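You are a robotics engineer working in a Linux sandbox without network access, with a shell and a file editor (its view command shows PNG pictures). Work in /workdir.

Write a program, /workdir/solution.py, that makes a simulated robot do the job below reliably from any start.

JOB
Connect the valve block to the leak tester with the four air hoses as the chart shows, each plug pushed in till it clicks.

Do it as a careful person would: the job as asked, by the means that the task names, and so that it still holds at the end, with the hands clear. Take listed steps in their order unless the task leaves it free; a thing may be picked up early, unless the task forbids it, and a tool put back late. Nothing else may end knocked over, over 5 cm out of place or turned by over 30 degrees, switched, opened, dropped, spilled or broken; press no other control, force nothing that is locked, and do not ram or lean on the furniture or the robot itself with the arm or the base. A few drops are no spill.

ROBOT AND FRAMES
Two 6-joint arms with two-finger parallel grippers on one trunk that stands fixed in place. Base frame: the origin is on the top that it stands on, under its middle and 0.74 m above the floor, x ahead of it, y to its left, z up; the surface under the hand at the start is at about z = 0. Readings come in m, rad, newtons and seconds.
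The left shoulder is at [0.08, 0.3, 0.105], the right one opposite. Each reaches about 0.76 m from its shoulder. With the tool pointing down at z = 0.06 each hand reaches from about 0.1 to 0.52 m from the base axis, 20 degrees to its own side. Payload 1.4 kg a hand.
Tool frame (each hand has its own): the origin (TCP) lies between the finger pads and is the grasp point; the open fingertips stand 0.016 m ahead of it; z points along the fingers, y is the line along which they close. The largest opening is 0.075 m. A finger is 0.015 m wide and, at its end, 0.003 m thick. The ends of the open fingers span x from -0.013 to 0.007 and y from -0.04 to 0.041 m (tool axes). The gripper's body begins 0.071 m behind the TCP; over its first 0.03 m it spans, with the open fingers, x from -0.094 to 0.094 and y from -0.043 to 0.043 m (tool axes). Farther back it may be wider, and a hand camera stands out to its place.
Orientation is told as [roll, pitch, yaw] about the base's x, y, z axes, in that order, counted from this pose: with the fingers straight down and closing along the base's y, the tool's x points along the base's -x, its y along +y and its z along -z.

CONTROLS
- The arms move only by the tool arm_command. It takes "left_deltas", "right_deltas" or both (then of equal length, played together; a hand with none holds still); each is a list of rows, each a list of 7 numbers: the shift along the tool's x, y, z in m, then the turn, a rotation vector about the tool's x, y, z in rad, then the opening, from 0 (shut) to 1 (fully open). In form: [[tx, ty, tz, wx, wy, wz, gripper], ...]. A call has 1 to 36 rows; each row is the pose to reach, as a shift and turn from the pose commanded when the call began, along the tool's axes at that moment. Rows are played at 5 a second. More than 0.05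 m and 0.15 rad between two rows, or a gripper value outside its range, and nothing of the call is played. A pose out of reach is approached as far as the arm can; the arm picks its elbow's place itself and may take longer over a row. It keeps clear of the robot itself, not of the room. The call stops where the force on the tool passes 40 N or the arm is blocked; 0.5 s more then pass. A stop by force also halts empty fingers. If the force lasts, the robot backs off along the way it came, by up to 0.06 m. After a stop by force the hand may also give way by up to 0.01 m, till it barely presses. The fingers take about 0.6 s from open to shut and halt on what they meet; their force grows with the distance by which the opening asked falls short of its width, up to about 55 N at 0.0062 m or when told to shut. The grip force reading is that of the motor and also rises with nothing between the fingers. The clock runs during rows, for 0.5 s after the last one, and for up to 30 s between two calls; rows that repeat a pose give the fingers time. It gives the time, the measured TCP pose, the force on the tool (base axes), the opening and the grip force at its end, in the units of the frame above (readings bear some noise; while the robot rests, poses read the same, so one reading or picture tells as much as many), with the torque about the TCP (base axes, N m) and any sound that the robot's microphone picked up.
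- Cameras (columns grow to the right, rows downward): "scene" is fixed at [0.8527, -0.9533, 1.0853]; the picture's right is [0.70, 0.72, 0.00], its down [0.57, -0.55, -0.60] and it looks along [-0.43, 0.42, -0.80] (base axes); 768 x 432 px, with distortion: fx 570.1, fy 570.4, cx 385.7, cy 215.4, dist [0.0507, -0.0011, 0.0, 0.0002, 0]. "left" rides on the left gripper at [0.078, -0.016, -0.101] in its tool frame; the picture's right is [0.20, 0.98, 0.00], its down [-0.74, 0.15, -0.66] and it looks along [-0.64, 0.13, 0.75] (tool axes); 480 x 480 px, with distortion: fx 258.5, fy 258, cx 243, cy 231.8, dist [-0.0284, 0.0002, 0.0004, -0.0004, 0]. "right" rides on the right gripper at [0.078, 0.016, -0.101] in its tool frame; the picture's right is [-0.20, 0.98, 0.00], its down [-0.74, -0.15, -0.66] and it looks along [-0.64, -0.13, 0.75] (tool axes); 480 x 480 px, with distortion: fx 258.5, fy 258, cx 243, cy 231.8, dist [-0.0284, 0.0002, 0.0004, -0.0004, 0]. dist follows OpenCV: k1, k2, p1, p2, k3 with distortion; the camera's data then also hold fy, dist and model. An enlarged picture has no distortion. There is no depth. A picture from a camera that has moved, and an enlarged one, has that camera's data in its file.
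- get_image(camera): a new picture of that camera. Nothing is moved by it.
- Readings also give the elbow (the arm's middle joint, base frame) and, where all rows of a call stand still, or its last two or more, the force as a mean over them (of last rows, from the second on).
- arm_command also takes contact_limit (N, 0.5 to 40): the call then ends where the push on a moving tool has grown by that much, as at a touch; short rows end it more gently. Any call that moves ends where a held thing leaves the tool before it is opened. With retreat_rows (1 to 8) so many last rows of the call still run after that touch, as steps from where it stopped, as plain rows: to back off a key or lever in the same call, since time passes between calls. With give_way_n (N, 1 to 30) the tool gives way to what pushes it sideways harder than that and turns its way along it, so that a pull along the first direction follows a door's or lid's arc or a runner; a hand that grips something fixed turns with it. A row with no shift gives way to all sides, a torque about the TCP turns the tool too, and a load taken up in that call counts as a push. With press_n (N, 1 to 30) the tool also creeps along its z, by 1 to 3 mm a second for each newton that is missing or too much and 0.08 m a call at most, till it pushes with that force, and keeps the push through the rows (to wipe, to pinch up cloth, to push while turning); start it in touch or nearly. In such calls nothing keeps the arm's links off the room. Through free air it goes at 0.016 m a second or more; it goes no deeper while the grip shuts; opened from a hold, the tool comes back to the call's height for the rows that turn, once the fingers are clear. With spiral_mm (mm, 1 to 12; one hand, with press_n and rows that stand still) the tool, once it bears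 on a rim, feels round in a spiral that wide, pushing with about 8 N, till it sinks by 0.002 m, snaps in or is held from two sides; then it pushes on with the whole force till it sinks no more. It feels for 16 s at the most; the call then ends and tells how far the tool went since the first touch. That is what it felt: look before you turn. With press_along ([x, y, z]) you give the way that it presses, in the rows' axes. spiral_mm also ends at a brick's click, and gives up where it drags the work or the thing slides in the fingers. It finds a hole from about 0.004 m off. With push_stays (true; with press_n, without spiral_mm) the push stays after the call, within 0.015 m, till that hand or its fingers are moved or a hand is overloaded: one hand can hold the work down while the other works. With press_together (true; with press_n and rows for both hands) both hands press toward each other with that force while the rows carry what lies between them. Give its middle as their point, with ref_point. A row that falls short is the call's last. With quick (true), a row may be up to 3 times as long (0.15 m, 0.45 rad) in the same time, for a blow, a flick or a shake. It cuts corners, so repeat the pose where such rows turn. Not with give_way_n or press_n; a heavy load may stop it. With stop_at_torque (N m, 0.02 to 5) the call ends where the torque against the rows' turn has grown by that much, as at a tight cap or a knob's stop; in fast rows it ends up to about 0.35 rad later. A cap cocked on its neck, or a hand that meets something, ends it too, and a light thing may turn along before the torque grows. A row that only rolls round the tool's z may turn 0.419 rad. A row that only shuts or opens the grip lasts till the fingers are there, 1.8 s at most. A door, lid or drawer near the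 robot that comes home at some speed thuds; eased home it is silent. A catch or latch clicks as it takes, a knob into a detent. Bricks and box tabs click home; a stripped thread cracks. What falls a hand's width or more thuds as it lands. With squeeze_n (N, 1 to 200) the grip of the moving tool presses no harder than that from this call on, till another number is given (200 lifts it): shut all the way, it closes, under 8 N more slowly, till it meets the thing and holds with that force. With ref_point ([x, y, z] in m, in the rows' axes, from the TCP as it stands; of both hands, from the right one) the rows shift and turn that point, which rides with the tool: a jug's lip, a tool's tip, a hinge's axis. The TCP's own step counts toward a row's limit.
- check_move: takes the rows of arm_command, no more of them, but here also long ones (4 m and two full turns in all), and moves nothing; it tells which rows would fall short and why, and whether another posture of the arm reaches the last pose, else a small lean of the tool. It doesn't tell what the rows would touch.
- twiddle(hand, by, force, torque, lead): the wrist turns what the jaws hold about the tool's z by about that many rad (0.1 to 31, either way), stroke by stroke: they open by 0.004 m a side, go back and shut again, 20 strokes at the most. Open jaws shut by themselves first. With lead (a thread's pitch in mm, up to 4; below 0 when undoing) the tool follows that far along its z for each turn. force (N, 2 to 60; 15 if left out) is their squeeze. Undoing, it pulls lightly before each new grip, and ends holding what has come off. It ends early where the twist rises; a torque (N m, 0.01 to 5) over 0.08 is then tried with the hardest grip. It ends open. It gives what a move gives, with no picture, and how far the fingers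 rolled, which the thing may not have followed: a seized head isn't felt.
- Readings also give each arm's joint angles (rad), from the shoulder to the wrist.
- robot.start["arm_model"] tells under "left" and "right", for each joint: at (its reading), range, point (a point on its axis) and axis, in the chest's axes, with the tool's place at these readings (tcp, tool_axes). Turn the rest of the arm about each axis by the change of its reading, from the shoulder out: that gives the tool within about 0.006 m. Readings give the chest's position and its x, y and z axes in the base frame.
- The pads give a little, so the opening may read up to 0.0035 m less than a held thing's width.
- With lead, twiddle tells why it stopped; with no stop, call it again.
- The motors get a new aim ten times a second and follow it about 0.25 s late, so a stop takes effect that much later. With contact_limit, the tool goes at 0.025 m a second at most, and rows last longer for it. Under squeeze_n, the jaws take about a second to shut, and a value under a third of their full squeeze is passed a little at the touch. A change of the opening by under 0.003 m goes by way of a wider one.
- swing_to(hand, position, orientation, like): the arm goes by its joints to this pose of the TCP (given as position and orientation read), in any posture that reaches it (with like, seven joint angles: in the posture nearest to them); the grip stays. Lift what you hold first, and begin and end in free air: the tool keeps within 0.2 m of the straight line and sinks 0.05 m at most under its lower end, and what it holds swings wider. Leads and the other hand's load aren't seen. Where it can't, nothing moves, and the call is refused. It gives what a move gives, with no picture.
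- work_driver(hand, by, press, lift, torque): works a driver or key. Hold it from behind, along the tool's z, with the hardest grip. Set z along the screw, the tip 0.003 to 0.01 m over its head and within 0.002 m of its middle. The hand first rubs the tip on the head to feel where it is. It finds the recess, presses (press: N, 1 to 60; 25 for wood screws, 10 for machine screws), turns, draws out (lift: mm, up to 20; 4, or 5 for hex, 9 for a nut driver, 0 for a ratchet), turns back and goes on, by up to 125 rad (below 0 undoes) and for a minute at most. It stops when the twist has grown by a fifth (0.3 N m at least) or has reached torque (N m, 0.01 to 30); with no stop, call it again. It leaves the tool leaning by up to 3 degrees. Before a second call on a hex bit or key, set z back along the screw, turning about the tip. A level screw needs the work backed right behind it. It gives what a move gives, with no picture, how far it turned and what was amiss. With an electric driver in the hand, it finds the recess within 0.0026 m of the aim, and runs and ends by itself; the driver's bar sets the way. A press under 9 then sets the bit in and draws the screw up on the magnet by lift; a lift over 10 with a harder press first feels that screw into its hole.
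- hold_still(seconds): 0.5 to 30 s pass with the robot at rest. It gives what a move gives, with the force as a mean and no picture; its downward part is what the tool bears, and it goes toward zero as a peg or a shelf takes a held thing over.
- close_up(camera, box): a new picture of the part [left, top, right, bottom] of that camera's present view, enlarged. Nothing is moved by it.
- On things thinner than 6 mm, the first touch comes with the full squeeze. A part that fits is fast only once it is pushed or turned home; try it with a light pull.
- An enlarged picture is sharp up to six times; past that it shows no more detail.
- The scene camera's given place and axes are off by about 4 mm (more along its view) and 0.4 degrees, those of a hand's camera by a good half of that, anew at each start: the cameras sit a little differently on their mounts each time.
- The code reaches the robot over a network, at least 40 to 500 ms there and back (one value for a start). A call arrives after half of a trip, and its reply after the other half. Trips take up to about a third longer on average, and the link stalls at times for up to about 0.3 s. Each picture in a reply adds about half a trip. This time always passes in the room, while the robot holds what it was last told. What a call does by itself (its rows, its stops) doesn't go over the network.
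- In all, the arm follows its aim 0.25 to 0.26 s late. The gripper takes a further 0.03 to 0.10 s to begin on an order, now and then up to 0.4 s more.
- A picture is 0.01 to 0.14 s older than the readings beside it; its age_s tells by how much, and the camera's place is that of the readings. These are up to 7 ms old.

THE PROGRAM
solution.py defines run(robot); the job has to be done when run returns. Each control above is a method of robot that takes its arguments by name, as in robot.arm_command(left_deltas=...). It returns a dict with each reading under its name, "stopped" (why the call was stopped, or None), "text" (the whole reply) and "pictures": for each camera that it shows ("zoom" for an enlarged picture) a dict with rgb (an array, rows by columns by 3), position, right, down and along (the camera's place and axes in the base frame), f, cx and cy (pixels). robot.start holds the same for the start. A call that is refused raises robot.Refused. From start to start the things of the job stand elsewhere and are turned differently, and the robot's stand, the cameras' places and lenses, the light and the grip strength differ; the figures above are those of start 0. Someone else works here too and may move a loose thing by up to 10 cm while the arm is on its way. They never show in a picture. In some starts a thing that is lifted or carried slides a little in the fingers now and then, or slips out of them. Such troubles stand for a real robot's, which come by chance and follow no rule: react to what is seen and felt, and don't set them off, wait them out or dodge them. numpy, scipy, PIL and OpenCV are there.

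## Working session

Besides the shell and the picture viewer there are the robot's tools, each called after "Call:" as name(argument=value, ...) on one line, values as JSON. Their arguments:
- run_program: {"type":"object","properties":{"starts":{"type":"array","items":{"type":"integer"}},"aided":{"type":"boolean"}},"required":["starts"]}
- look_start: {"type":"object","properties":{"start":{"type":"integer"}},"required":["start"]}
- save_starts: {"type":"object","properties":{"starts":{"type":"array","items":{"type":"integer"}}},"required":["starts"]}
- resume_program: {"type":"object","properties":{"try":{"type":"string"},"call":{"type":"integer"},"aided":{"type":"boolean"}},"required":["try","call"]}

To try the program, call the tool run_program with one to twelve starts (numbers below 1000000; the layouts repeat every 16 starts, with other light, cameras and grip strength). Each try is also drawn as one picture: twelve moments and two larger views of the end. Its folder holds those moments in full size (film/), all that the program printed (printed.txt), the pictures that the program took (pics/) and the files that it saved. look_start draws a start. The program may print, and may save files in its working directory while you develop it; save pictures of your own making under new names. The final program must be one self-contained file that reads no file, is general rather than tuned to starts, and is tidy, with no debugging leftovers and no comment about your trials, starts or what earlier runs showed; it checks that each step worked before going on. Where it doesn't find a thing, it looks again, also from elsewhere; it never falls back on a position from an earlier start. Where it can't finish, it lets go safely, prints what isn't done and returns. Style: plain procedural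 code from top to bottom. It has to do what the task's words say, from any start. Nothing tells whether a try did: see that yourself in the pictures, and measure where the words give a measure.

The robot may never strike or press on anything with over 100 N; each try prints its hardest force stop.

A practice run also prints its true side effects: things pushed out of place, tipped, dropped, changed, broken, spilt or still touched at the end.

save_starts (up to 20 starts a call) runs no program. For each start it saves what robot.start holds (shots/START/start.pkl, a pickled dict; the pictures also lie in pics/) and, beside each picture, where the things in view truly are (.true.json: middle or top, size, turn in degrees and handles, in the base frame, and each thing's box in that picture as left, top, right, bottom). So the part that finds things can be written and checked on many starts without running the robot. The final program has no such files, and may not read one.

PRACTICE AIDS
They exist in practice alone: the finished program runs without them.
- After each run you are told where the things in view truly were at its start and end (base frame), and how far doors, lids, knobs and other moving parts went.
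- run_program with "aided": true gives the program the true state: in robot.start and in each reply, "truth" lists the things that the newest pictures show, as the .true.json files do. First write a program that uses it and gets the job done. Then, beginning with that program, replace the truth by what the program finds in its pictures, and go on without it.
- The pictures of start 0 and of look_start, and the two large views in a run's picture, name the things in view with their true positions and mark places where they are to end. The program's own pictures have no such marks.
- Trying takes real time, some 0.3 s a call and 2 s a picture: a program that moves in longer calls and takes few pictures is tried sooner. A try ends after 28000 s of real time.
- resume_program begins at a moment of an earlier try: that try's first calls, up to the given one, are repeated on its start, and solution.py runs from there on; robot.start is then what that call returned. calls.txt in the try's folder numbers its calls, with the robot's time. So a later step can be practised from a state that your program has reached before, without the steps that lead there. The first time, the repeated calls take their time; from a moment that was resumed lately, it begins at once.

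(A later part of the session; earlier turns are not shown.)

```bash
cd /workdir/dev; sed -n 1,330p p6_job.py
```

```text
# ---------------------------------------------------------------- looking round

LOOKOUT = np.array([0, -0.1, 1.3, 1.4, np.pi / 2, 0])      # a posture high over everything on the bench


def viewpoints(bot):
    """The scene camera; then, with each arm in one posture after another, the scene's and that hand's camera."""
    yield "scene"
    for hand in HANDS[::-1]:
        for swing, twist in ((-0.6, 2), (0, 2), (0.9, 2), (0.9, -2), (0, -2), (-0.6, -2), (-1.2, -2), (-1.2, 2)):
            if travel(bot, hand, LOOKOUT + [swing, 0, 0, 0, 0, twist]):
                yield from ("scene", hand)
        park(bot, hand)


def locate_units(bot):
    for camera in viewpoints(bot):
        row = find_row(bot, camera)
        if row:
            shift, bot["row"] = levelled(bot["picture"], row)
            bot["scene shift"] = bot["scene shift"] + shift * (camera == "scene")
            return True
    return False


def learn_wiring(bot):
    """The jobs (unit, port, colour) that the chart gives, or None."""
    for camera in viewpoints(bot):
        chart, wiring = read_chart(bot, camera)
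        bot["chart"] = chart if wiring else bot["chart"] or chart
        if wiring:
            return sorted((name, ports[name], colour) for colour, ports in wiring.items() for name in PORTS)
    return None


def calibrate(bot, hand):
    """Learn from a look at a label by how much each joint truly stands off its reading."""
    arm = bot["arm"][hand]
    plans = [(plan_plugging(bot, hand, name, index, 0), name, index) for name in PORTS for index in range(4)]
    for (_, roll), name, index in sorted(plan for plan in plans if plan[0])[:3]:
        origin, axes = unit_pose(bot, name)
        position, R = plugging_pose(port_pose((origin, axes), index), usual_tip(0), 0, roll, 0.012)
        seen = travel(bot, hand, inverse(arm, position + UP * 0.04, R), RELEASE_OPENING) \
            and find_label(look(bot, hand), name, (origin + UP * 0.008, axes), position)
        if seen:
            tcp, R, points, joint_axes = forward(arm, bot["q"][hand])
            true = chained((origin, axes), relative((tcp, R), seen))
            J = np.c_[np.cross(joint_axes, tcp - points), 0.17 * joint_axes]
            miss = np.r_[true[0] - tcp, 0.17 * turn_of(true[1] @ R.T)]
            arm["at"] = arm["at"] - np.linalg.solve(J @ J.T + 0.08 ** 2 * np.eye(6), J @ miss)
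            break
    park(bot, hand)


def hidden(bot, pic, points, margin=0.005):
    """Which of the points lie behind a known thing, as the picture sees them."""
    return np.any([behind_box((pic["position"] - origin) @ axes, (points - origin) @ axes, low - margin, high + margin)
                   for (origin, axes), low, high in obstacles(bot)], axis=0)


def plugs_among(bot, pic, image, places, colour, margin):
    """The loose plugs at any of the places, best first; image tells where the picture shows their colour."""
    pixels = project(pic, places)
    likely = in_view(pic, pixels) & (sample(image, pixels) > 0.4)
    for name, index in (port for port, fastened in bot["done"].items() if fastened == colour):
        plug = placed(port_pose(unit_pose(bot, name), index), AHEAD * 0.015)
        likely &= np.linalg.norm(pixels - project(pic, plug), axis=-1) > 0.035 * pixels_per_metre(pic, plug)
    places = places[likely]
    return [{"score": score, "centre": centre, "heading": heading, "colour": colour, "width": PLUG_WIDTH, "behind": 0}
            for score, centre, heading in find_plugs(pic, image, places[~hidden(bot, pic, places, margin)])]


def survey(bot, camera):
    """Find the loose plugs, and map where the hoses lie."""
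    pic = look(bot, camera)
    if camera == "scene":
        bot["chart"] = search_chart(pic) or bot["chart"]
    cells = bot["cells"] = placed(bot["row"], bench_grid(*MAP_AREA, 0.004 - PORT_HEIGHT, MAP_CELL))
    bot["map"] = {colour: np.zeros(cells.shape[:2], np.float32) for colour in COLOURS}
    bot["unseen"], bot["mapped from"], found = np.ones(cells.shape[:2], bool), pic["position"], []
    for half in (cells[:len(cells) // 2 + 20], cells[len(cells) // 2 - 20:]):
        zoom = zoom_on(bot, camera, pic, half[::20, ::20].reshape(-1, 3))
        pixels = project(zoom, cells)
        seen = in_view(zoom, pixels) & ~hidden(bot, zoom, cells)
        bot["unseen"] &= ~seen
        for colour, image in colour_maps(zoom).items():
            bot["map"][colour] = np.maximum(bot["map"][colour], sample(image, pixels) * seen)
            if camera == "scene":
                image = without_glare(zoom, image, half.mean((0, 1)))
            found += plugs_among(bot, zoom, image, half + UP * (PLUG_HEIGHT - 0.004), colour, 0.005)
    for plug in found:      # a hand's camera, which has had a closer look, knows better
        plug["score"] -= 0.12 * sum(same_thing(plug, missed) for missed in bot["missed"])
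        plug.update(next((seen for seen in bot["reversed"][::-1] if same_thing(plug, seen)), {}))
    bot["plugs"], least = {colour: [] for colour in COLOURS}, 0.6 if camera == "scene" else 0.76
    for plug in sorted(found, key=lambda plug: -plug["score"]):
        known = bot["plugs"][plug["colour"]]
        loose = 2 - list(bot["done"].values()).count(plug["colour"])
        if len(known) < loose and plug["score"] > least and not any(same_thing(plug, other) for other in known):
            known.append(plug)
    bot["across"] = {colour: lying_on(bot, colour) for colour in COLOURS}
    bot["peril"] = {colour: hose_peril(bot, colour) for colour in COLOURS}


def has_slid(bot, pic, maps, port):
    """Whether a plug stands farther out of its port than when the scene camera first saw it there."""
    origin, axes = port_pose(unit_pose(bot, port[0]), port[1])
    along, aside = np.mgrid[-0.016:0.056:0.0005, -0.007:0.0071:0.001][..., None]
    pixels = project(pic, origin + axes[:, 0] * along + unit(np.cross(pic["position"] - origin, axes[:, 0])) * aside)
    shown = {colour: sample(image, pixels) for colour, image in maps.items()}
    own = shown.pop(bot["done"][port])
    bare = in_view(pic, pixels) & (np.max(list(shown.values()), axis=0) < 0.15)
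    own_before, bare_before = bot["seated"].setdefault(port, (own[:-24], bare[:-24]))
    misfits = [np.average((own[k:k - 24] - own_before) ** 2, weights=(bare[k:k - 24] & bare_before) + 1e-6)
               for k in range(24)]
    return np.argmin(misfits) > 2 and min(misfits) < misfits[0] - 0.008


def check_ports(bot):
    """Strike off the plugs that no camera shows in their ports, and note those that are not all the way in.

    One look is also had at a port where a plug did not latch, since it may have slipped from the fingers there.
    """
    expected = set(bot["done"])
    bot["done"].update(bot["unlatched"])
    doubtful = dict(bot["done"])
    body = np.mgrid[0.006:0.022:0.005, -0.008:0.009:0.002, -0.004:0.005:0.004].reshape(3, 4, -1).T
    for count, camera in enumerate(viewpoints(bot) if doubtful else []):
        pic = zoom_on(bot, camera, look(bot, camera), placed(bot["row"], box_corners((0, -0.22, 0), (0.04, 0.22, 0))))
        maps = colour_maps(pic)
        if count == 0:
            bot["slid"] = [port for port in bot["done"] if port in bot["unlatched"] or has_slid(bot, pic, maps, port)]
        any_hose = cv2.dilate(np.max(list(maps.values()), axis=0), np.ones((3, 3)))      # one may lie across a plug
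        for (name, index), colour in list(doubtful.items()):
            pixels = project(pic, placed(port_pose(unit_pose(bot, name), index), body))
            own, covered = (sample(np.dstack([maps[colour], any_hose]), pixels).T * in_view(pic, pixels).T).mean(1)
            if np.any((own > 0.35) & (covered > 0.8)):
                del doubtful[name, index]
        if expected.isdisjoint(doubtful):
            break
    for known in ("done", "unlatched", "seated"):
        bot[known] = {port: value for port, value in bot[known].items() if port not in doubtful}
    bot["slid"] = [port for port in bot["slid"] if port not in doubtful]


def sight(bot, hand, thing, radius):
    """The thing as the hand's camera sees it within radius of where it is expected, or None."""
    pic, centre = look(bot, hand), thing["centre"]
    image = colour_maps(pic)[thing["colour"]]
    if thing["width"] == PLUG_WIDTH:
        places = bench_grid(centre - radius, centre + radius, PLUG_HEIGHT, 0.002)
        plugs = [plug for plug in plugs_among(bot, pic, image, places, thing["colour"], -0.008) if plug["score"] > 0.7]
        return max(plugs, key=lambda plug: plug["score"] - 2 * np.linalg.norm(plug["centre"] - centre), default=None)
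    bend, aside = combinations(np.radians(np.arange(-48, 49, 4)), np.arange(-radius, radius, 0.001))
    along, across = combinations(np.linspace(-0.012, 0.012, 9), np.linspace(-0.004, 0.004, 5))
    headings = thing["heading"] + bend
    centres = centre + level(thing["heading"] + np.pi / 2) * aside[:, None]
    strips = centres[:, None] + level(headings)[:, None] * along[:, None] \
        + level(headings + np.pi / 2)[:, None] * across[:, None]
    shown = sample(image, project(pic, strips)).mean(1) - 2 * np.abs(aside) - 0.1 * np.abs(bend)
    return dict(thing, centre=centres[shown.argmax()], heading=headings[shown.argmax()]) if shown.max() > 0.3 else None


def gripped_plug(bot, hand, colour):
    """The gripped plug's tip in the tool's frame, its pitch and how far its face stands ahead of the TCP, or None."""
    pic = zoom_on(bot, hand, bot["robot"].start["pictures"][hand], placed(
        read_pose(bot["robot"].start, hand), box_corners((-0.018, -0.022, 0.003), (0.038, 0.022, 0.012))))
    tool = bot["pose"][hand]
    plug, share = find_held_plug(pic, tool, -GRIP_PITCH)
    body, tip = sample(colour_maps(pic)[colour], project(pic, placed(chained(tool, plug), [
        [[-0.003, side, -0.007] for side in (-0.002, 0, 0.002)], [[ahead, 0, 0] for ahead in (0.009, 0.012, 0.014)]])))
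    if share < 0.4 or body.mean() < 0.25 or tip.min() > 0.4:
        return None
    ray = plug[0] - bot["arm"][hand]["camera"]
    ahead = plug[0][0] + ray[0] / ray[2] * (0.0095 - plug[0][2])
    return placed(plug, AHEAD * PLUG_TIP), np.arcsin(plug[1][2, 0]), ahead


# ---------------------------------------------------------------- handling

AIM_OFFSETS = 0.001 * np.array([[0, 0, 0.8], [0, 0, 2.2], [0, 1.4, 0.8], [0, -1.4, 0.8], [0, 0, -0.8]])
CARRY_HEIGHT = 0.07
MOST_STEPS = 60
MOST_SECONDS = 6000


def holds(bot, hand, width):
    return width - 0.003 < bot["reading"][hand + "_opening"] < width + 0.0025


def let_go(bot, hand, opening):
    """Open the fingers over the bench, lifting the hand by as much as the lower one sinks."""
    position, R = bot["pose"][hand]
    lift = 0.003 + abs(R[2, 1]) * (opening - bot["reading"][hand + "_opening"]) / 2
    lifting = inverse(bot["arm"][hand], position + UP * lift, R) - bot["q"][hand]
    play_route(bot, hand, [resting(bot, hand) + lifting], opening)


def sunk(bot, hand, position, R, depth):
    """Joint angles to command so that the hand, which is about at that pose, is lowered by depth."""
    arm = bot["arm"][hand]
    return bot["aim"][hand] + inverse(arm, position - UP * depth, R) - inverse(arm, position, R)


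def touch_bench(bot, hand, position, R):
    """Lower the hand to the pose, and on till its fingers touch the bench. Returns whether nothing stopped it."""
    if not nudge(bot, hand, position, R, 0.005, learn=False):
        return False
    for _ in range(6):
        height = bot["pose"][hand][0][2]
        if not play_route(bot, hand, [sunk(bot, hand, position, R, 0.005)]):
            return False
        if bot["pose"][hand][0][2] > height - 0.002 and bot["reading"][hand + "_force"][2] > 3.5:
            break
    return True


def touch_anew(bot, hand, position, R):
    """Lift the open fingers off the bench, and set them down at the pose."""
    return nudge(bot, hand, position + UP * 0.008, R, 0.005) and touch_bench(bot, hand, position, R)


def grip_on_bench(bot, hand, position, R, width):
    """Shut the fingers where they stand on the bench. Returns whether they hold that width."""
    slant = abs(R[2, 1]) * (bot["opening"][hand] - width) / 2      # closing lifts the lower finger by this much
    if slant > 0.001:
        play(bot, hand, [sunk(bot, hand, position, R, slant)], width + 0.005)
    set_opening(bot, hand, 0.0 if width == PLUG_WIDTH else width - 0.005)
    return holds(bot, hand, width)


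def can_reach(bot, hand, position, R, opening):
    """Whether the arm can take the pose, or each of many, and keep off everything known."""
    arm = bot["arm"][hand]
    q, truly = inverse(arm, position, R), inverse(arm, position - bot["hand error"], R)
    return (slack(arm, q + ELBOW_RESERVE / 2) > 0.02) & (clearance(arm, truly, opening, obstacles(bot)) > -0.003)


def take(bot, grip, way):
    """Go to the thing, centre the hand over it by its camera, and grip it. A hanging hose is caught in a wide grip."""
    hand, thing, (position, R) = grip["hand"], grip["thing"], grip["pose"]
    if not travel(bot, hand, inverse(bot["arm"][hand], position + UP * HOVER, R), grip["opening"]):
        return False
    for radius in () if way == "haul" else (0.05, 0.02, 0.015):
        seen = sight(bot, hand, thing, radius)
        if seen is None:
            bot["missed"].append(grip["thing"])
            return False
        twist = wrap(seen["heading"] - thing["heading"])
        if abs(twist) > np.pi / 2 and radius == 0.05 and seen["score"] > 0.8:
            bot["reversed"].append(dict(seen, centre=thing["centre"]))
            return False
        twist, error = wrap(2 * twist) / 2, seen["centre"] - grip["thing"]["centre"]
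        bot["hand error"] = error * (np.linalg.norm(error) < 0.025)      # farther off, it is the thing that has moved
        options = turns(UP, twist * np.linspace(1, 0, 5)) @ R
        places = bench_pose(seen["centre"], options, grip["opening"])
        fits = can_reach(bot, hand, places, options, grip["opening"])
        if not fits.any():
            return False
        thing, position, R = seen, places[fits.argmax()], options[fits.argmax()]
        if radius < 0.05 and np.linalg.norm((position - bot["pose"][hand][0])[:2]) < 0.003:
            break
        if not nudge(bot, hand, position + UP * 0.022, R, 0.015):
            return False
    if not touch_bench(bot, hand, position, R):
        return False
    sag, ray = bot["pose"][hand][0][2] - position[2], bot["picture"]["position"] - thing["centre"]
    nearer = position + ray * sag / ray[2]      # where the thing lies if the camera hung that much lower than it read
    if sag > 0.005 and way != "haul" and can_reach(bot, hand, nearer, R, grip["opening"]):
        return touch_anew(bot, hand, nearer, R) and grip_on_bench(bot, hand, nearer, R, thing["width"])
    return grip_on_bench(bot, hand, position, R, thing["width"])


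def settle_grip(bot, hand, job):
    """Check how the plug lies in the fingers, and grip it anew till that suits. Returns what gripped_plug does."""
    name, index, colour = job
    for regrips in (2, 1, 0):
        held = gripped_plug(bot, hand, colour)
        if held is None:
            return None
        _, pitch, ahead = held
        centre = placed(bot["pose"][hand], [ahead - PLUG_BODY / 2, 0, 0.009])
        sag = UP * (centre[2] - PLUG_HEIGHT)
        R = bot["pose"][hand][1] @ turns(SIDE, GRIP_PITCH - pitch)
        position = bench_pose(centre - sag, R, RELEASE_OPENING) + np.maximum(sag, 0)
        again = regrips and can_reach(bot, hand, position, R, RELEASE_OPENING)
        plugging = plan_plugging(bot, hand, name, index, pitch)
        if plugging and (plugging[0] < 0.8 or not again) and 0.011 < ahead < 0.023:
            return held
        if not again:
            return None
        let_go(bot, hand, RELEASE_OPENING)
        if not (touch_anew(bot, hand, position, R) and grip_on_bench(bot, hand, position, R, PLUG_WIDTH)):
            return None


def lay_down(bot, hand, width, poses):
    """Carry what the hand holds through the poses, and let go of it at the last."""
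    position, R = poses[-1]
    carried = rise(bot, hand, CARRY_HEIGHT) and all(
        holds(bot, hand, width) and travel(bot, hand, inverse(bot["arm"][hand], *pose)) for pose in poses[:-1])
    if carried and holds(bot, hand, width) and nudge(bot, hand, position + UP * 0.012, R, 0.015):
        nudge(bot, hand, position, R, 0.005, learn=False)
    set_opening(bot, hand, width + 0.012)


def new_task(bot, hand, name, index):
    """What is known while a hand works at a port, with a plug lying in its fingers as one was last seen to."""
    expected, (tip, pitch) = unit_pose(bot, name), bot["held"][hand]
    return {"hand": hand, "name": name, "index": index, "unit": expected, "port": port_pose(expected, index),
            "tip": tip, "pitch": pitch, "roll": plan_plugging(bot, hand, name, index, pitch)[1],
            "offset": AIM_OFFSETS[0]}


def sight_port(bot, task):
    """Bring the task's port up to date from the unit's label. Returns whether that was seen."""
    pic, tool = look(bot, task["hand"]), bot["pose"][task["hand"]]
    seen = find_label(pic, task["name"], task["unit"], tool[0])
    if not seen and "from tool" in task:      # the plug may hold the hand still while its reading moves
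        seen = find_label(pic, task["name"], chained(tool, task["from tool"]), tool[0])
    if seen:
        task.update({"unit": seen, "port": port_pose(seen, task["index"]), "from tool": relative(seen, tool)})
    return bool(seen)


def tip_place(bot, task):
    """Where the plug's tip is, from the point that is aimed at and along the port's axes."""
    return (placed(bot["pose"][task["hand"]], task["tip"]) - task["port"][0]) @ task["port"][1] - task["offset"]


def pose_at(task, gap):
```

```bash
cd /workdir/dev; sed -n 330,600p p6_job.py; cat dbg.py
```

```text
def pose_at(task, gap):
    """Tool pose that puts the plug's tip that far in front of the port."""
    port = placed(task["port"], task["offset"]), task["port"][1]
    return plugging_pose(port, task["tip"], task["pitch"], task["roll"], gap)


def draw_near(bot, task):
    """Approach the unit till its label comes into view."""
    return any(nudge(bot, task["hand"], *pose_at(task, gap)) and sight_port(bot, task) for gap in (0.022, 0.012, 0.004))


def line_up(bot, task):
    """Bring the plug's tip before the middle of the port, and then up to it."""
    hand = task["hand"]
    for gap in (0.008, 0.004, 0.003, 0.003):
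        if not nudge(bot, hand, *pose_at(task, gap)):
            return False
        sight_port(bot, task)
        miss = tip_place(bot, task)
        if miss[0] < 0.006 and np.linalg.norm(miss[1:]) < 0.0012:
            break
    done = nudge(bot, hand, *pose_at(task, -0.002), 0.004, learn=False)
    task["lead"] = bot["aim"][hand] - bot["q"][hand]
    return done


def bear(bot, task, q, force):
    """Rest at these joint angles and push along the port's axis; below zero it pulls. Returns tip_place."""
    point, axes = task["port"]
    play_route(bot, task["hand"], [lean(bot["arm"][task["hand"]], q, point, axes @ AHEAD * -force)] * 2)
    sight_port(bot, task)
    return tip_place(bot, task)


def joints_at(bot, task, gap):
    return inverse(bot["arm"][task["hand"]], *pose_at(task, gap))


def edge_to_middle(bot, task):
    """Rest the tip lightly on the unit's face, and edge it toward the point aimed at till it is there or sinks in."""
    for _ in range(8):
        miss = bear(bot, task, joints_at(bot, task, -0.004) + task["lead"], 2)
        off = np.linalg.norm(miss[1:])
        if miss[0] < -0.0035 or off < 0.0008:
            break
        position, R = pose_at(task, -0.004)
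        step = task["port"][1] @ (miss * [0, -1, -1]) / off * np.clip(off, 0.0015, 0.003)
        task["lead"] += inverse(bot["arm"][task["hand"]], position + step, R) - joints_at(bot, task, -0.004)


def push_home(bot, task):
    """Push the plug in till it clicks, and try it with a light pull. Returns whether it is fast.

    A click between two calls is not heard. Without one, the camera must show the plug all the way in.
    """
    hand, clicks = task["hand"], bot["clicks"]
    for task["offset"] in AIM_OFFSETS:
        edge_to_middle(bot, task)
        for force in (3, 7, 11, 15, 19, 23):
            gap = bear(bot, task, joints_at(bot, task, -PLUG_TIP) + task["lead"], force)[0]
            if bot["clicks"] > clicks or (force > 10 and gap > -0.005):
                break
        if bot["clicks"] > clicks or gap < -0.005 or not holds(bot, hand, PLUG_WIDTH):
            break
    gap = bear(bot, task, resting(bot, hand), 0)[0]
    if bot["clicks"] == clicks and gap > 0.0008 - PLUG_TIP:
        return False
    home = resting(bot, hand)
    if bear(bot, task, home, -6)[0] > gap + 0.006:
        return False
    play_route(bot, hand, [lean(bot["arm"][hand], home, task["port"][0], task["port"][1] @ AHEAD * -5)] * 2 + [home])
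    return True


def back_off(bot, task):
    """Draw the plug straight out of the port and clear of it. Returns whether it came out."""
    gap = tip_place(bot, task)[0]
    for force in (-4, -8, -12, -16):
        if gap < -0.001:
            gap = bear(bot, task, joints_at(bot, task, gap + 0.005) + bot["lag"][task["hand"]].mean(0), force)[0]
    if gap < -0.008:
        bear(bot, task, resting(bot, task["hand"]), 0)
        return False
    nudge(bot, task["hand"], *pose_at(task, 0.032), learn=False)
    return True


def plug_in(bot, hand, job, held):
    """Carry the gripped plug to its port and push it in. Returns whether it is in, latched or stuck."""
    name, index, colour = job
    bot["held"][hand] = held[:2]
    task = new_task(bot, hand, name, index)
    position, R = pose_at(task, STAND_OFF)
    if not (rise(bot, hand, CARRY_HEIGHT) and travel(bot, hand, inverse(bot["arm"][hand], position + UP * 0.025, R))):
        return False
    for _ in range(3):
        held = holds(bot, hand, PLUG_WIDTH) and gripped_plug(bot, hand, colour)
        plugging = held and 0.009 < held[2] < 0.026 and plan_plugging(bot, hand, name, index, held[1])
        if not plugging:
            return False
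        task.update(tip=held[0], pitch=held[1], roll=plugging[1], offset=AIM_OFFSETS[0])
        if not draw_near(bot, task):
            nudge(bot, hand, *pose_at(task, 0.032), learn=False)
            return False
        if line_up(bot, task) and push_home(bot, task):
            bot["unlatched"].pop((name, index), None)
            return True
        bot["unlatched"][name, index] = colour
        if not back_off(bot, task):
            return True
    return False


def leave_plug(bot, hand):
    """Let go of a plug that is in, and draw the fingers off it."""
    set_opening(bot, hand, RELEASE_OPENING)
    position, R = bot["pose"][hand]
    nudge(bot, hand, position - R[:, 2] * 0.025 + UP * 0.015 + bot["row"][1] @ AHEAD * 0.015, R, learn=False)


def press_again(bot, name, index):
    """Grip a plug that is in its port but not all the way, and push it home."""
    colour = bot["done"].pop((name, index))      # it is no obstacle to the hand that is to grip it
    plans = {hand: plan_plugging(bot, hand, name, index, bot["held"][hand][1]) for hand in HANDS}
    hand = min(HANDS, key=lambda hand: plans[hand] or (np.inf,))
    task = plans[hand] and new_task(bot, hand, name, index)
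    bot["done"][name, index] = colour
    if not task:
        return
    position, R = pose_at(task, 0.012)
    there = travel(bot, hand, inverse(bot["arm"][hand], position - R[:, 2] * 0.05, R), RELEASE_OPENING)
    for gap, height in ((-0.004, 0.032), (-0.008, 0.022), (-0.011, 0.012), (-0.011, 0)):
        there = there and sight_port(bot, task)
        position, R = pose_at(task, gap)
        there = there and nudge(bot, hand, position - R[:, 2] * height, R, 0.005)
    if there:
        set_opening(bot, hand, 0.0)
        start, clicks = resting(bot, hand), bot["clicks"]
        for force in (9, 17, 25) if holds(bot, hand, PLUG_WIDTH) else ():
            bear(bot, task, start, force)
        bear(bot, task, resting(bot, hand), 0)
        if bot["clicks"] > clicks:
            bot["unlatched"].pop((name, index), None)
    leave_plug(bot, hand)
    park(bot, hand)


def put_back(bot, grip, job):
    """After a step that failed, lay down what the hand still holds where it is handy."""
    hand, width = grip["hand"], grip["thing"]["width"]
    if bot["pose"][hand][0][2] > 0.035 and bot["opening"][hand] < width and holds(bot, hand, width):
        position, R = bot["pose"][hand]
        thing = dict(grip["thing"], centre=position * [1, 1, 0], heading=heading_of(R[:, 0]) - grip["flip"])
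        laying = plan_laying(bot, dict(grip, thing=thing), handy_places(bot, job))
        position, R = grip["pose"]
        lay_down(bot, hand, width, laying[1] if laying else [(over(position, thing), R), (position, R)])
    else:
        let_go(bot, hand, max(bot["reading"][hand + "_opening"], width) + 0.009)


def do_step(bot, job, way, grip, poses):
    """Carry out a step and note how it went. It ends with the hand empty and parked."""
    hand = grip["hand"]
    worked = take(bot, grip, way)
    if worked and way == "plug in":
        held = settle_grip(bot, hand, job)
        worked = bool(held) and plug_in(bot, hand, job, held)
    if not worked:
        put_back(bot, grip, job)
        rise(bot, hand)
    elif way == "plug in":
        bot["done"][job[:2]] = job[2]
        leave_plug(bot, hand)
    else:
        lay_down(bot, hand, grip["thing"]["width"], poses)
        rise(bot, hand)
    park(bot, hand)
    bot["tries"].append((job, way))
    if worked:
        bot.update(moved=None if way == "plug in" else job, failed=[], missed=[], reversed=[])
    else:
        bot["failed"].append((job, hand))


def due_jobs(bot, jobs):
    """The jobs to choose from: those that finish a hose, if there are any.

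    But its loop, as it forms, would sweep the end of a hose that lies across it off the bench; that goes in first.
    """
    swept = {job: [other for other in jobs if other[0] == job[0] and other[2] in bot["across"][job[2]]]
             for job in jobs if job[2] in bot["done"].values()}
    return [job for job in swept if not swept[job]] or sum(swept.values(), []) or jobs


def next_step(bot, jobs):
    """First a hanging end is hauled in; then comes a plug that is due and that some camera shows.

    Where that leads nowhere, any hose may be moved, also one whose plug is not seen.
    """
    hopeful = [job for job in jobs if sum(bot["failed"].count((job, hand)) for hand in HANDS) < 4]
    for camera in viewpoints(bot):
        survey(bot, camera)
        due = [job for job in due_jobs(bot, jobs) if job in hopeful and plug_for(bot, job)]
        step = plan_step(bot, jobs, itertools.product(hopeful, ["haul"])) \
            or plan_step(bot, jobs, itertools.product(due, WAYS))
        if step:
            return step
    survey(bot, "scene")
    bot["failed"] = []
    return plan_step(bot, jobs, itertools.product(jobs, WAYS))


def connect(bot, wiring):
    """Work till all plugs are fast in their ports, or nothing more can be done."""
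    while len(bot["tries"]) < MOST_STEPS and bot["reading"]["clock"] < MOST_SECONDS:
        jobs = [job for job in wiring if job[:2] not in bot["done"]]
        slid = [port for port in bot["slid"] if bot["tries"].count(port) < 2]
        step = jobs and next_step(bot, jobs)
        clearing, laid_ready = step and plan_clearing(bot, jobs, step[0][2]), bot["moved"]
        park_both(bot)
        if clearing:
            do_step(bot, *clearing)
            bot["moved"] = laid_ready
        elif step:
            do_step(bot, *step)
        elif slid:
            press_again(bot, *slid[0])
            bot["tries"].append(slid[0])
        else:
            return
        check_ports(bot)


def run(robot):
    bot = make_bot(robot)
    reset_aims(bot)
    for hand in HANDS:
        play_route(bot, hand, [bot["aim"][hand] - [0, 0.4, 0, 0, 0, 0]], RELEASE_OPENING)
        park(bot, hand)
    wiring = locate_units(bot) and learn_wiring(bot)
    if not wiring:
        print("Not done: no hose is connected; the", "chart" if bot["row"] else "units", "could not be made out.")
        return
    for hand in HANDS:
        calibrate(bot, hand)
    connect(bot, wiring)
    park_both(bot)
    undone = [job for job in wiring if job[:2] not in bot["done"] or job[:2] in bot["slid"]]
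    for name, index, colour in undone:
        print(f"Not done: the {colour} hose is not fast in port {PORTS[name][index]} of the {name}.")
    if not undone:
        print("All four hoses are connected.")


import builtins, pickle, time, traceback
LOG=open('log.txt','w'); T0=time.time()
def log(*a): builtins.print(*a,file=LOG,flush=True)
def mm(v): return (np.asarray(v)*1000).round(1).tolist()
def deg(R): return np.degrees(turn_of(R)).round(1).tolist()
NSNAP=[0]; TRUTH={}; NCALL=[0]; STEPS=[0]; MAXSTEPS=99
_call=call; LAST={}; _look=look
def look(bot,camera,box=None):
    p=_look(bot,camera,box); NSNAP[0]+=1; name='%03d_%s%s'%(NSNAP[0],camera[0],'' if box is None else 'z'); q=dict(p); q.pop('rgb')
    pickle.dump(dict(pic=q,read={k:v for k,v in bot['reading'].items() if k not in('pictures','arm_model','truth')},truth=LAST['r'].get('truth'),mount=bot['mount'],shift=np.zeros(3),row=bot['row'],chart=bot['chart'],done=dict(bot['done']),at={h:bot['arm'][h]['at'] for h in HANDS}),open(name+'.pkl','wb'))
    cv2.imwrite(name+'.png',p['rgb'][:,:,::-1]); log('    #%d pic'%NCALL[0],name,'')
    if any('snap' not in e and 'heard' in e for e in LAST['extra']): log('!! ',LAST['extra'])
    return p
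def call(bot,control,**a):
    t=time.time(); r=_call(bot,control,**a); NCALL[0]+=1
    if r.get('truth'): TRUTH['now']=r['truth']
    extra=[l[:230] for l in r['text'].split('\n') if not l.startswith(('left_','right_','chest','clock','right joints','left joints','stops so far'))]
    if control in('get_image','close_up'): LAST.update(r=r,extra=extra)
    else:
        h=a.get('hand') or ('left' if 'left_deltas' in a else 'right')
        log('    #%d t=%.1f (%.0fs) %s %s n=%d'%(NCALL[0],r['clock'],time.time()-t,control[:5],h[0],len(a.get(h+'_deltas',[]))),mm(bot['pose'][h][0]),'F',r[h+'_force'],'op',r[h+'_opening'],extra or '')
        if any('snap' not in e and not e.startswith('hardest press') for e in extra): log('!! ',extra)
    return r
_nudge=nudge
def nudge(bot,hand,position,R,*a,**k):
    q0=bot['q'][hand]; ok=_nudge(bot,hand,position,R,*a,**k); p,A=bot['pose'][hand]; q=inverse(bot['arm'][hand],p,A)
    log('      nudge miss',mm(p-position),deg(A@R.T),'dq',((q-q0)*1000).round().astype(int).tolist(),'trail',((bot['aim'][hand]-q)*1000).round().astype(int).tolist(),'q',q.round(2).tolist())
    return ok
def true_near(p):
    T=[t for t in TRUTH.get('now',[]) if t['name'].endswith('hose plug')]
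    t=min(T,key=lambda t:np.linalg.norm(np.array(t['centre'])-p),default=None)
    return ('true',t['name'][0],mm(t['centre']),t['tilt']) if t else ''
def watch(name,show,indent='  '):
    f=globals()[name]
    def g(*a,**k):
        r=f(*a,**k)
        try: log(indent+name,*show(r,*a))
        except Exception: log(indent+name,'?',traceback.format_exc()[-200:])
        return r
    globals()[name]=g
def thing_s(t): return t and '%s %s %d deg %.2f b%.2f'%(t['colour'],mm(t['centre'][:2]),np.degrees(t['heading']),t.get('score',0),t['behind'])
def pose_s(R): return 'R(h,p,r)=%s'%np.degrees(Rotation.from_matrix(R@TOOL_DOWN).as_euler('ZXY'))[[0,2,1]].__add__([180,0,0]).round().tolist()
watch('locate_units',lambda r,bot:[r,bot['row'] and mm(bot['row'][0]),bot['row'] and deg(bot['row'][1]),mm(bot['scene shift'])],'')
watch('calibrate',lambda r,bot,h:[h,((UPRIGHT-bot['arm'][h]['at'])*1000).round().tolist()],'')
watch('learn_wiring',lambda r,bot:[r,bot['chart'] and mm(bot['chart'][0])],'')
watch('survey',lambda r,bot,c:[c]+['%s(%d,%d,%d,%.2f)'%(k[0],*(1000*p['centre'][:2]),np.degrees(p['heading']),p['score']) for k,v in bot['plugs'].items() for p in v]+['%s<%s'%(k[0],''.join(c[0] for c in v)) for k,v in bot['across'].items() if v],'')
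_do=do_step
def do_step(bot,*r):
    log('plan_step',*PS(r)); return _do(bot,*r)
_pc=plan_clearing
def plan_clearing(bot,jobs,*a):
    r=_pc(bot,jobs,*a)
    if r: log('clearing for',a)
    return r
PS=(lambda r,*a:[r and (r[:2],r[2]['hand'],'cost %.2f op %.3f'%(r[2]['cost'],r[2]['opening']),thing_s(r[2]['thing']),pose_s(r[2]['pose'][1]),'-> roll %d'%np.degrees(r[3]) if r[1]=='plug in' else '-> %s %s'%(mm(r[3][-1][0]),pose_s(r[3][-1][1])))])
watch('sight',lambda r,bot,h,t,rad:[thing_s(r),true_near(t['centre'])])
watch('grip_on_bench',lambda r,bot,h,p,*a:[r,bot['reading'][h+'_opening'],'dz',mm(bot['pose'][h][0]-p),'F',bot['reading'][h+'_force']])
watch('touch_bench',lambda r,bot,h,p,*a:[r,'dz',mm(bot['pose'][h][0]-p)])
watch('find_held_plug',lambda r,*a:[mm(r[0][0]),deg(r[0][1]),'share %.2f'%r[1]],'    ')
watch('gripped_plug',lambda r,*a:[r and 'tip %s pitch %.1f ahead %.1f'%(mm(r[0]),np.degrees(r[1]),r[2]*1000)])
watch('sight_port',lambda r,bot,t:[r,mm(tip_place(bot,t)),'unit',mm(t['unit'][0]),deg(t['unit'][1]),'roll %d'%np.degrees(t['roll']),true_near(bot['pose'][t['hand']][0])])
watch('find_label',lambda r,*a:['%.2f n%d'%(max(SH),len(SH)),SH.clear() or ''],'    ')
SH=[]
_fl=fit_label
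def fit_label(*a):
    r=_fl(*a)
    if len(a)>3: SH.append(r[1])
    return r
watch('bear',lambda r,bot,t,p,f:[f,mm(r),bot['reading'][t['hand']+'_force'],'clicks',bot['clicks']])
for n in('take','line_up','push_home','plug_in','put_back','lay_down'): watch(n,lambda r,*a:[r],' ')
watch('check_ports',lambda r,bot:[len(bot['done']),bot['slid']],'')
watch('press_again',lambda r,bot,*a:[a],'')
watch('travel',lambda r,*a:[r],'    ')
watch('do_step',lambda r,bot,*a:[not bot['failed'],'t=%.0f real=%.0f call=%d'%(bot['reading']['clock'],time.time()-T0,NCALL[0])],'')
BOT=[]; _mb=make_bot
def make_bot(r):
    BOT.append(_mb(r)); return BOT[0]
_next=next_step
def next_step(*a):
    STEPS[0]+=1
    return _next(*a) if STEPS[0]<=MAXSTEPS else None
_run=run
def run(robot):
    try:
        _run(robot); survey(BOT[0],'scene'); log('final')
    except Exception: log(traceback.format_exc()); builtins.print('crashed')
```

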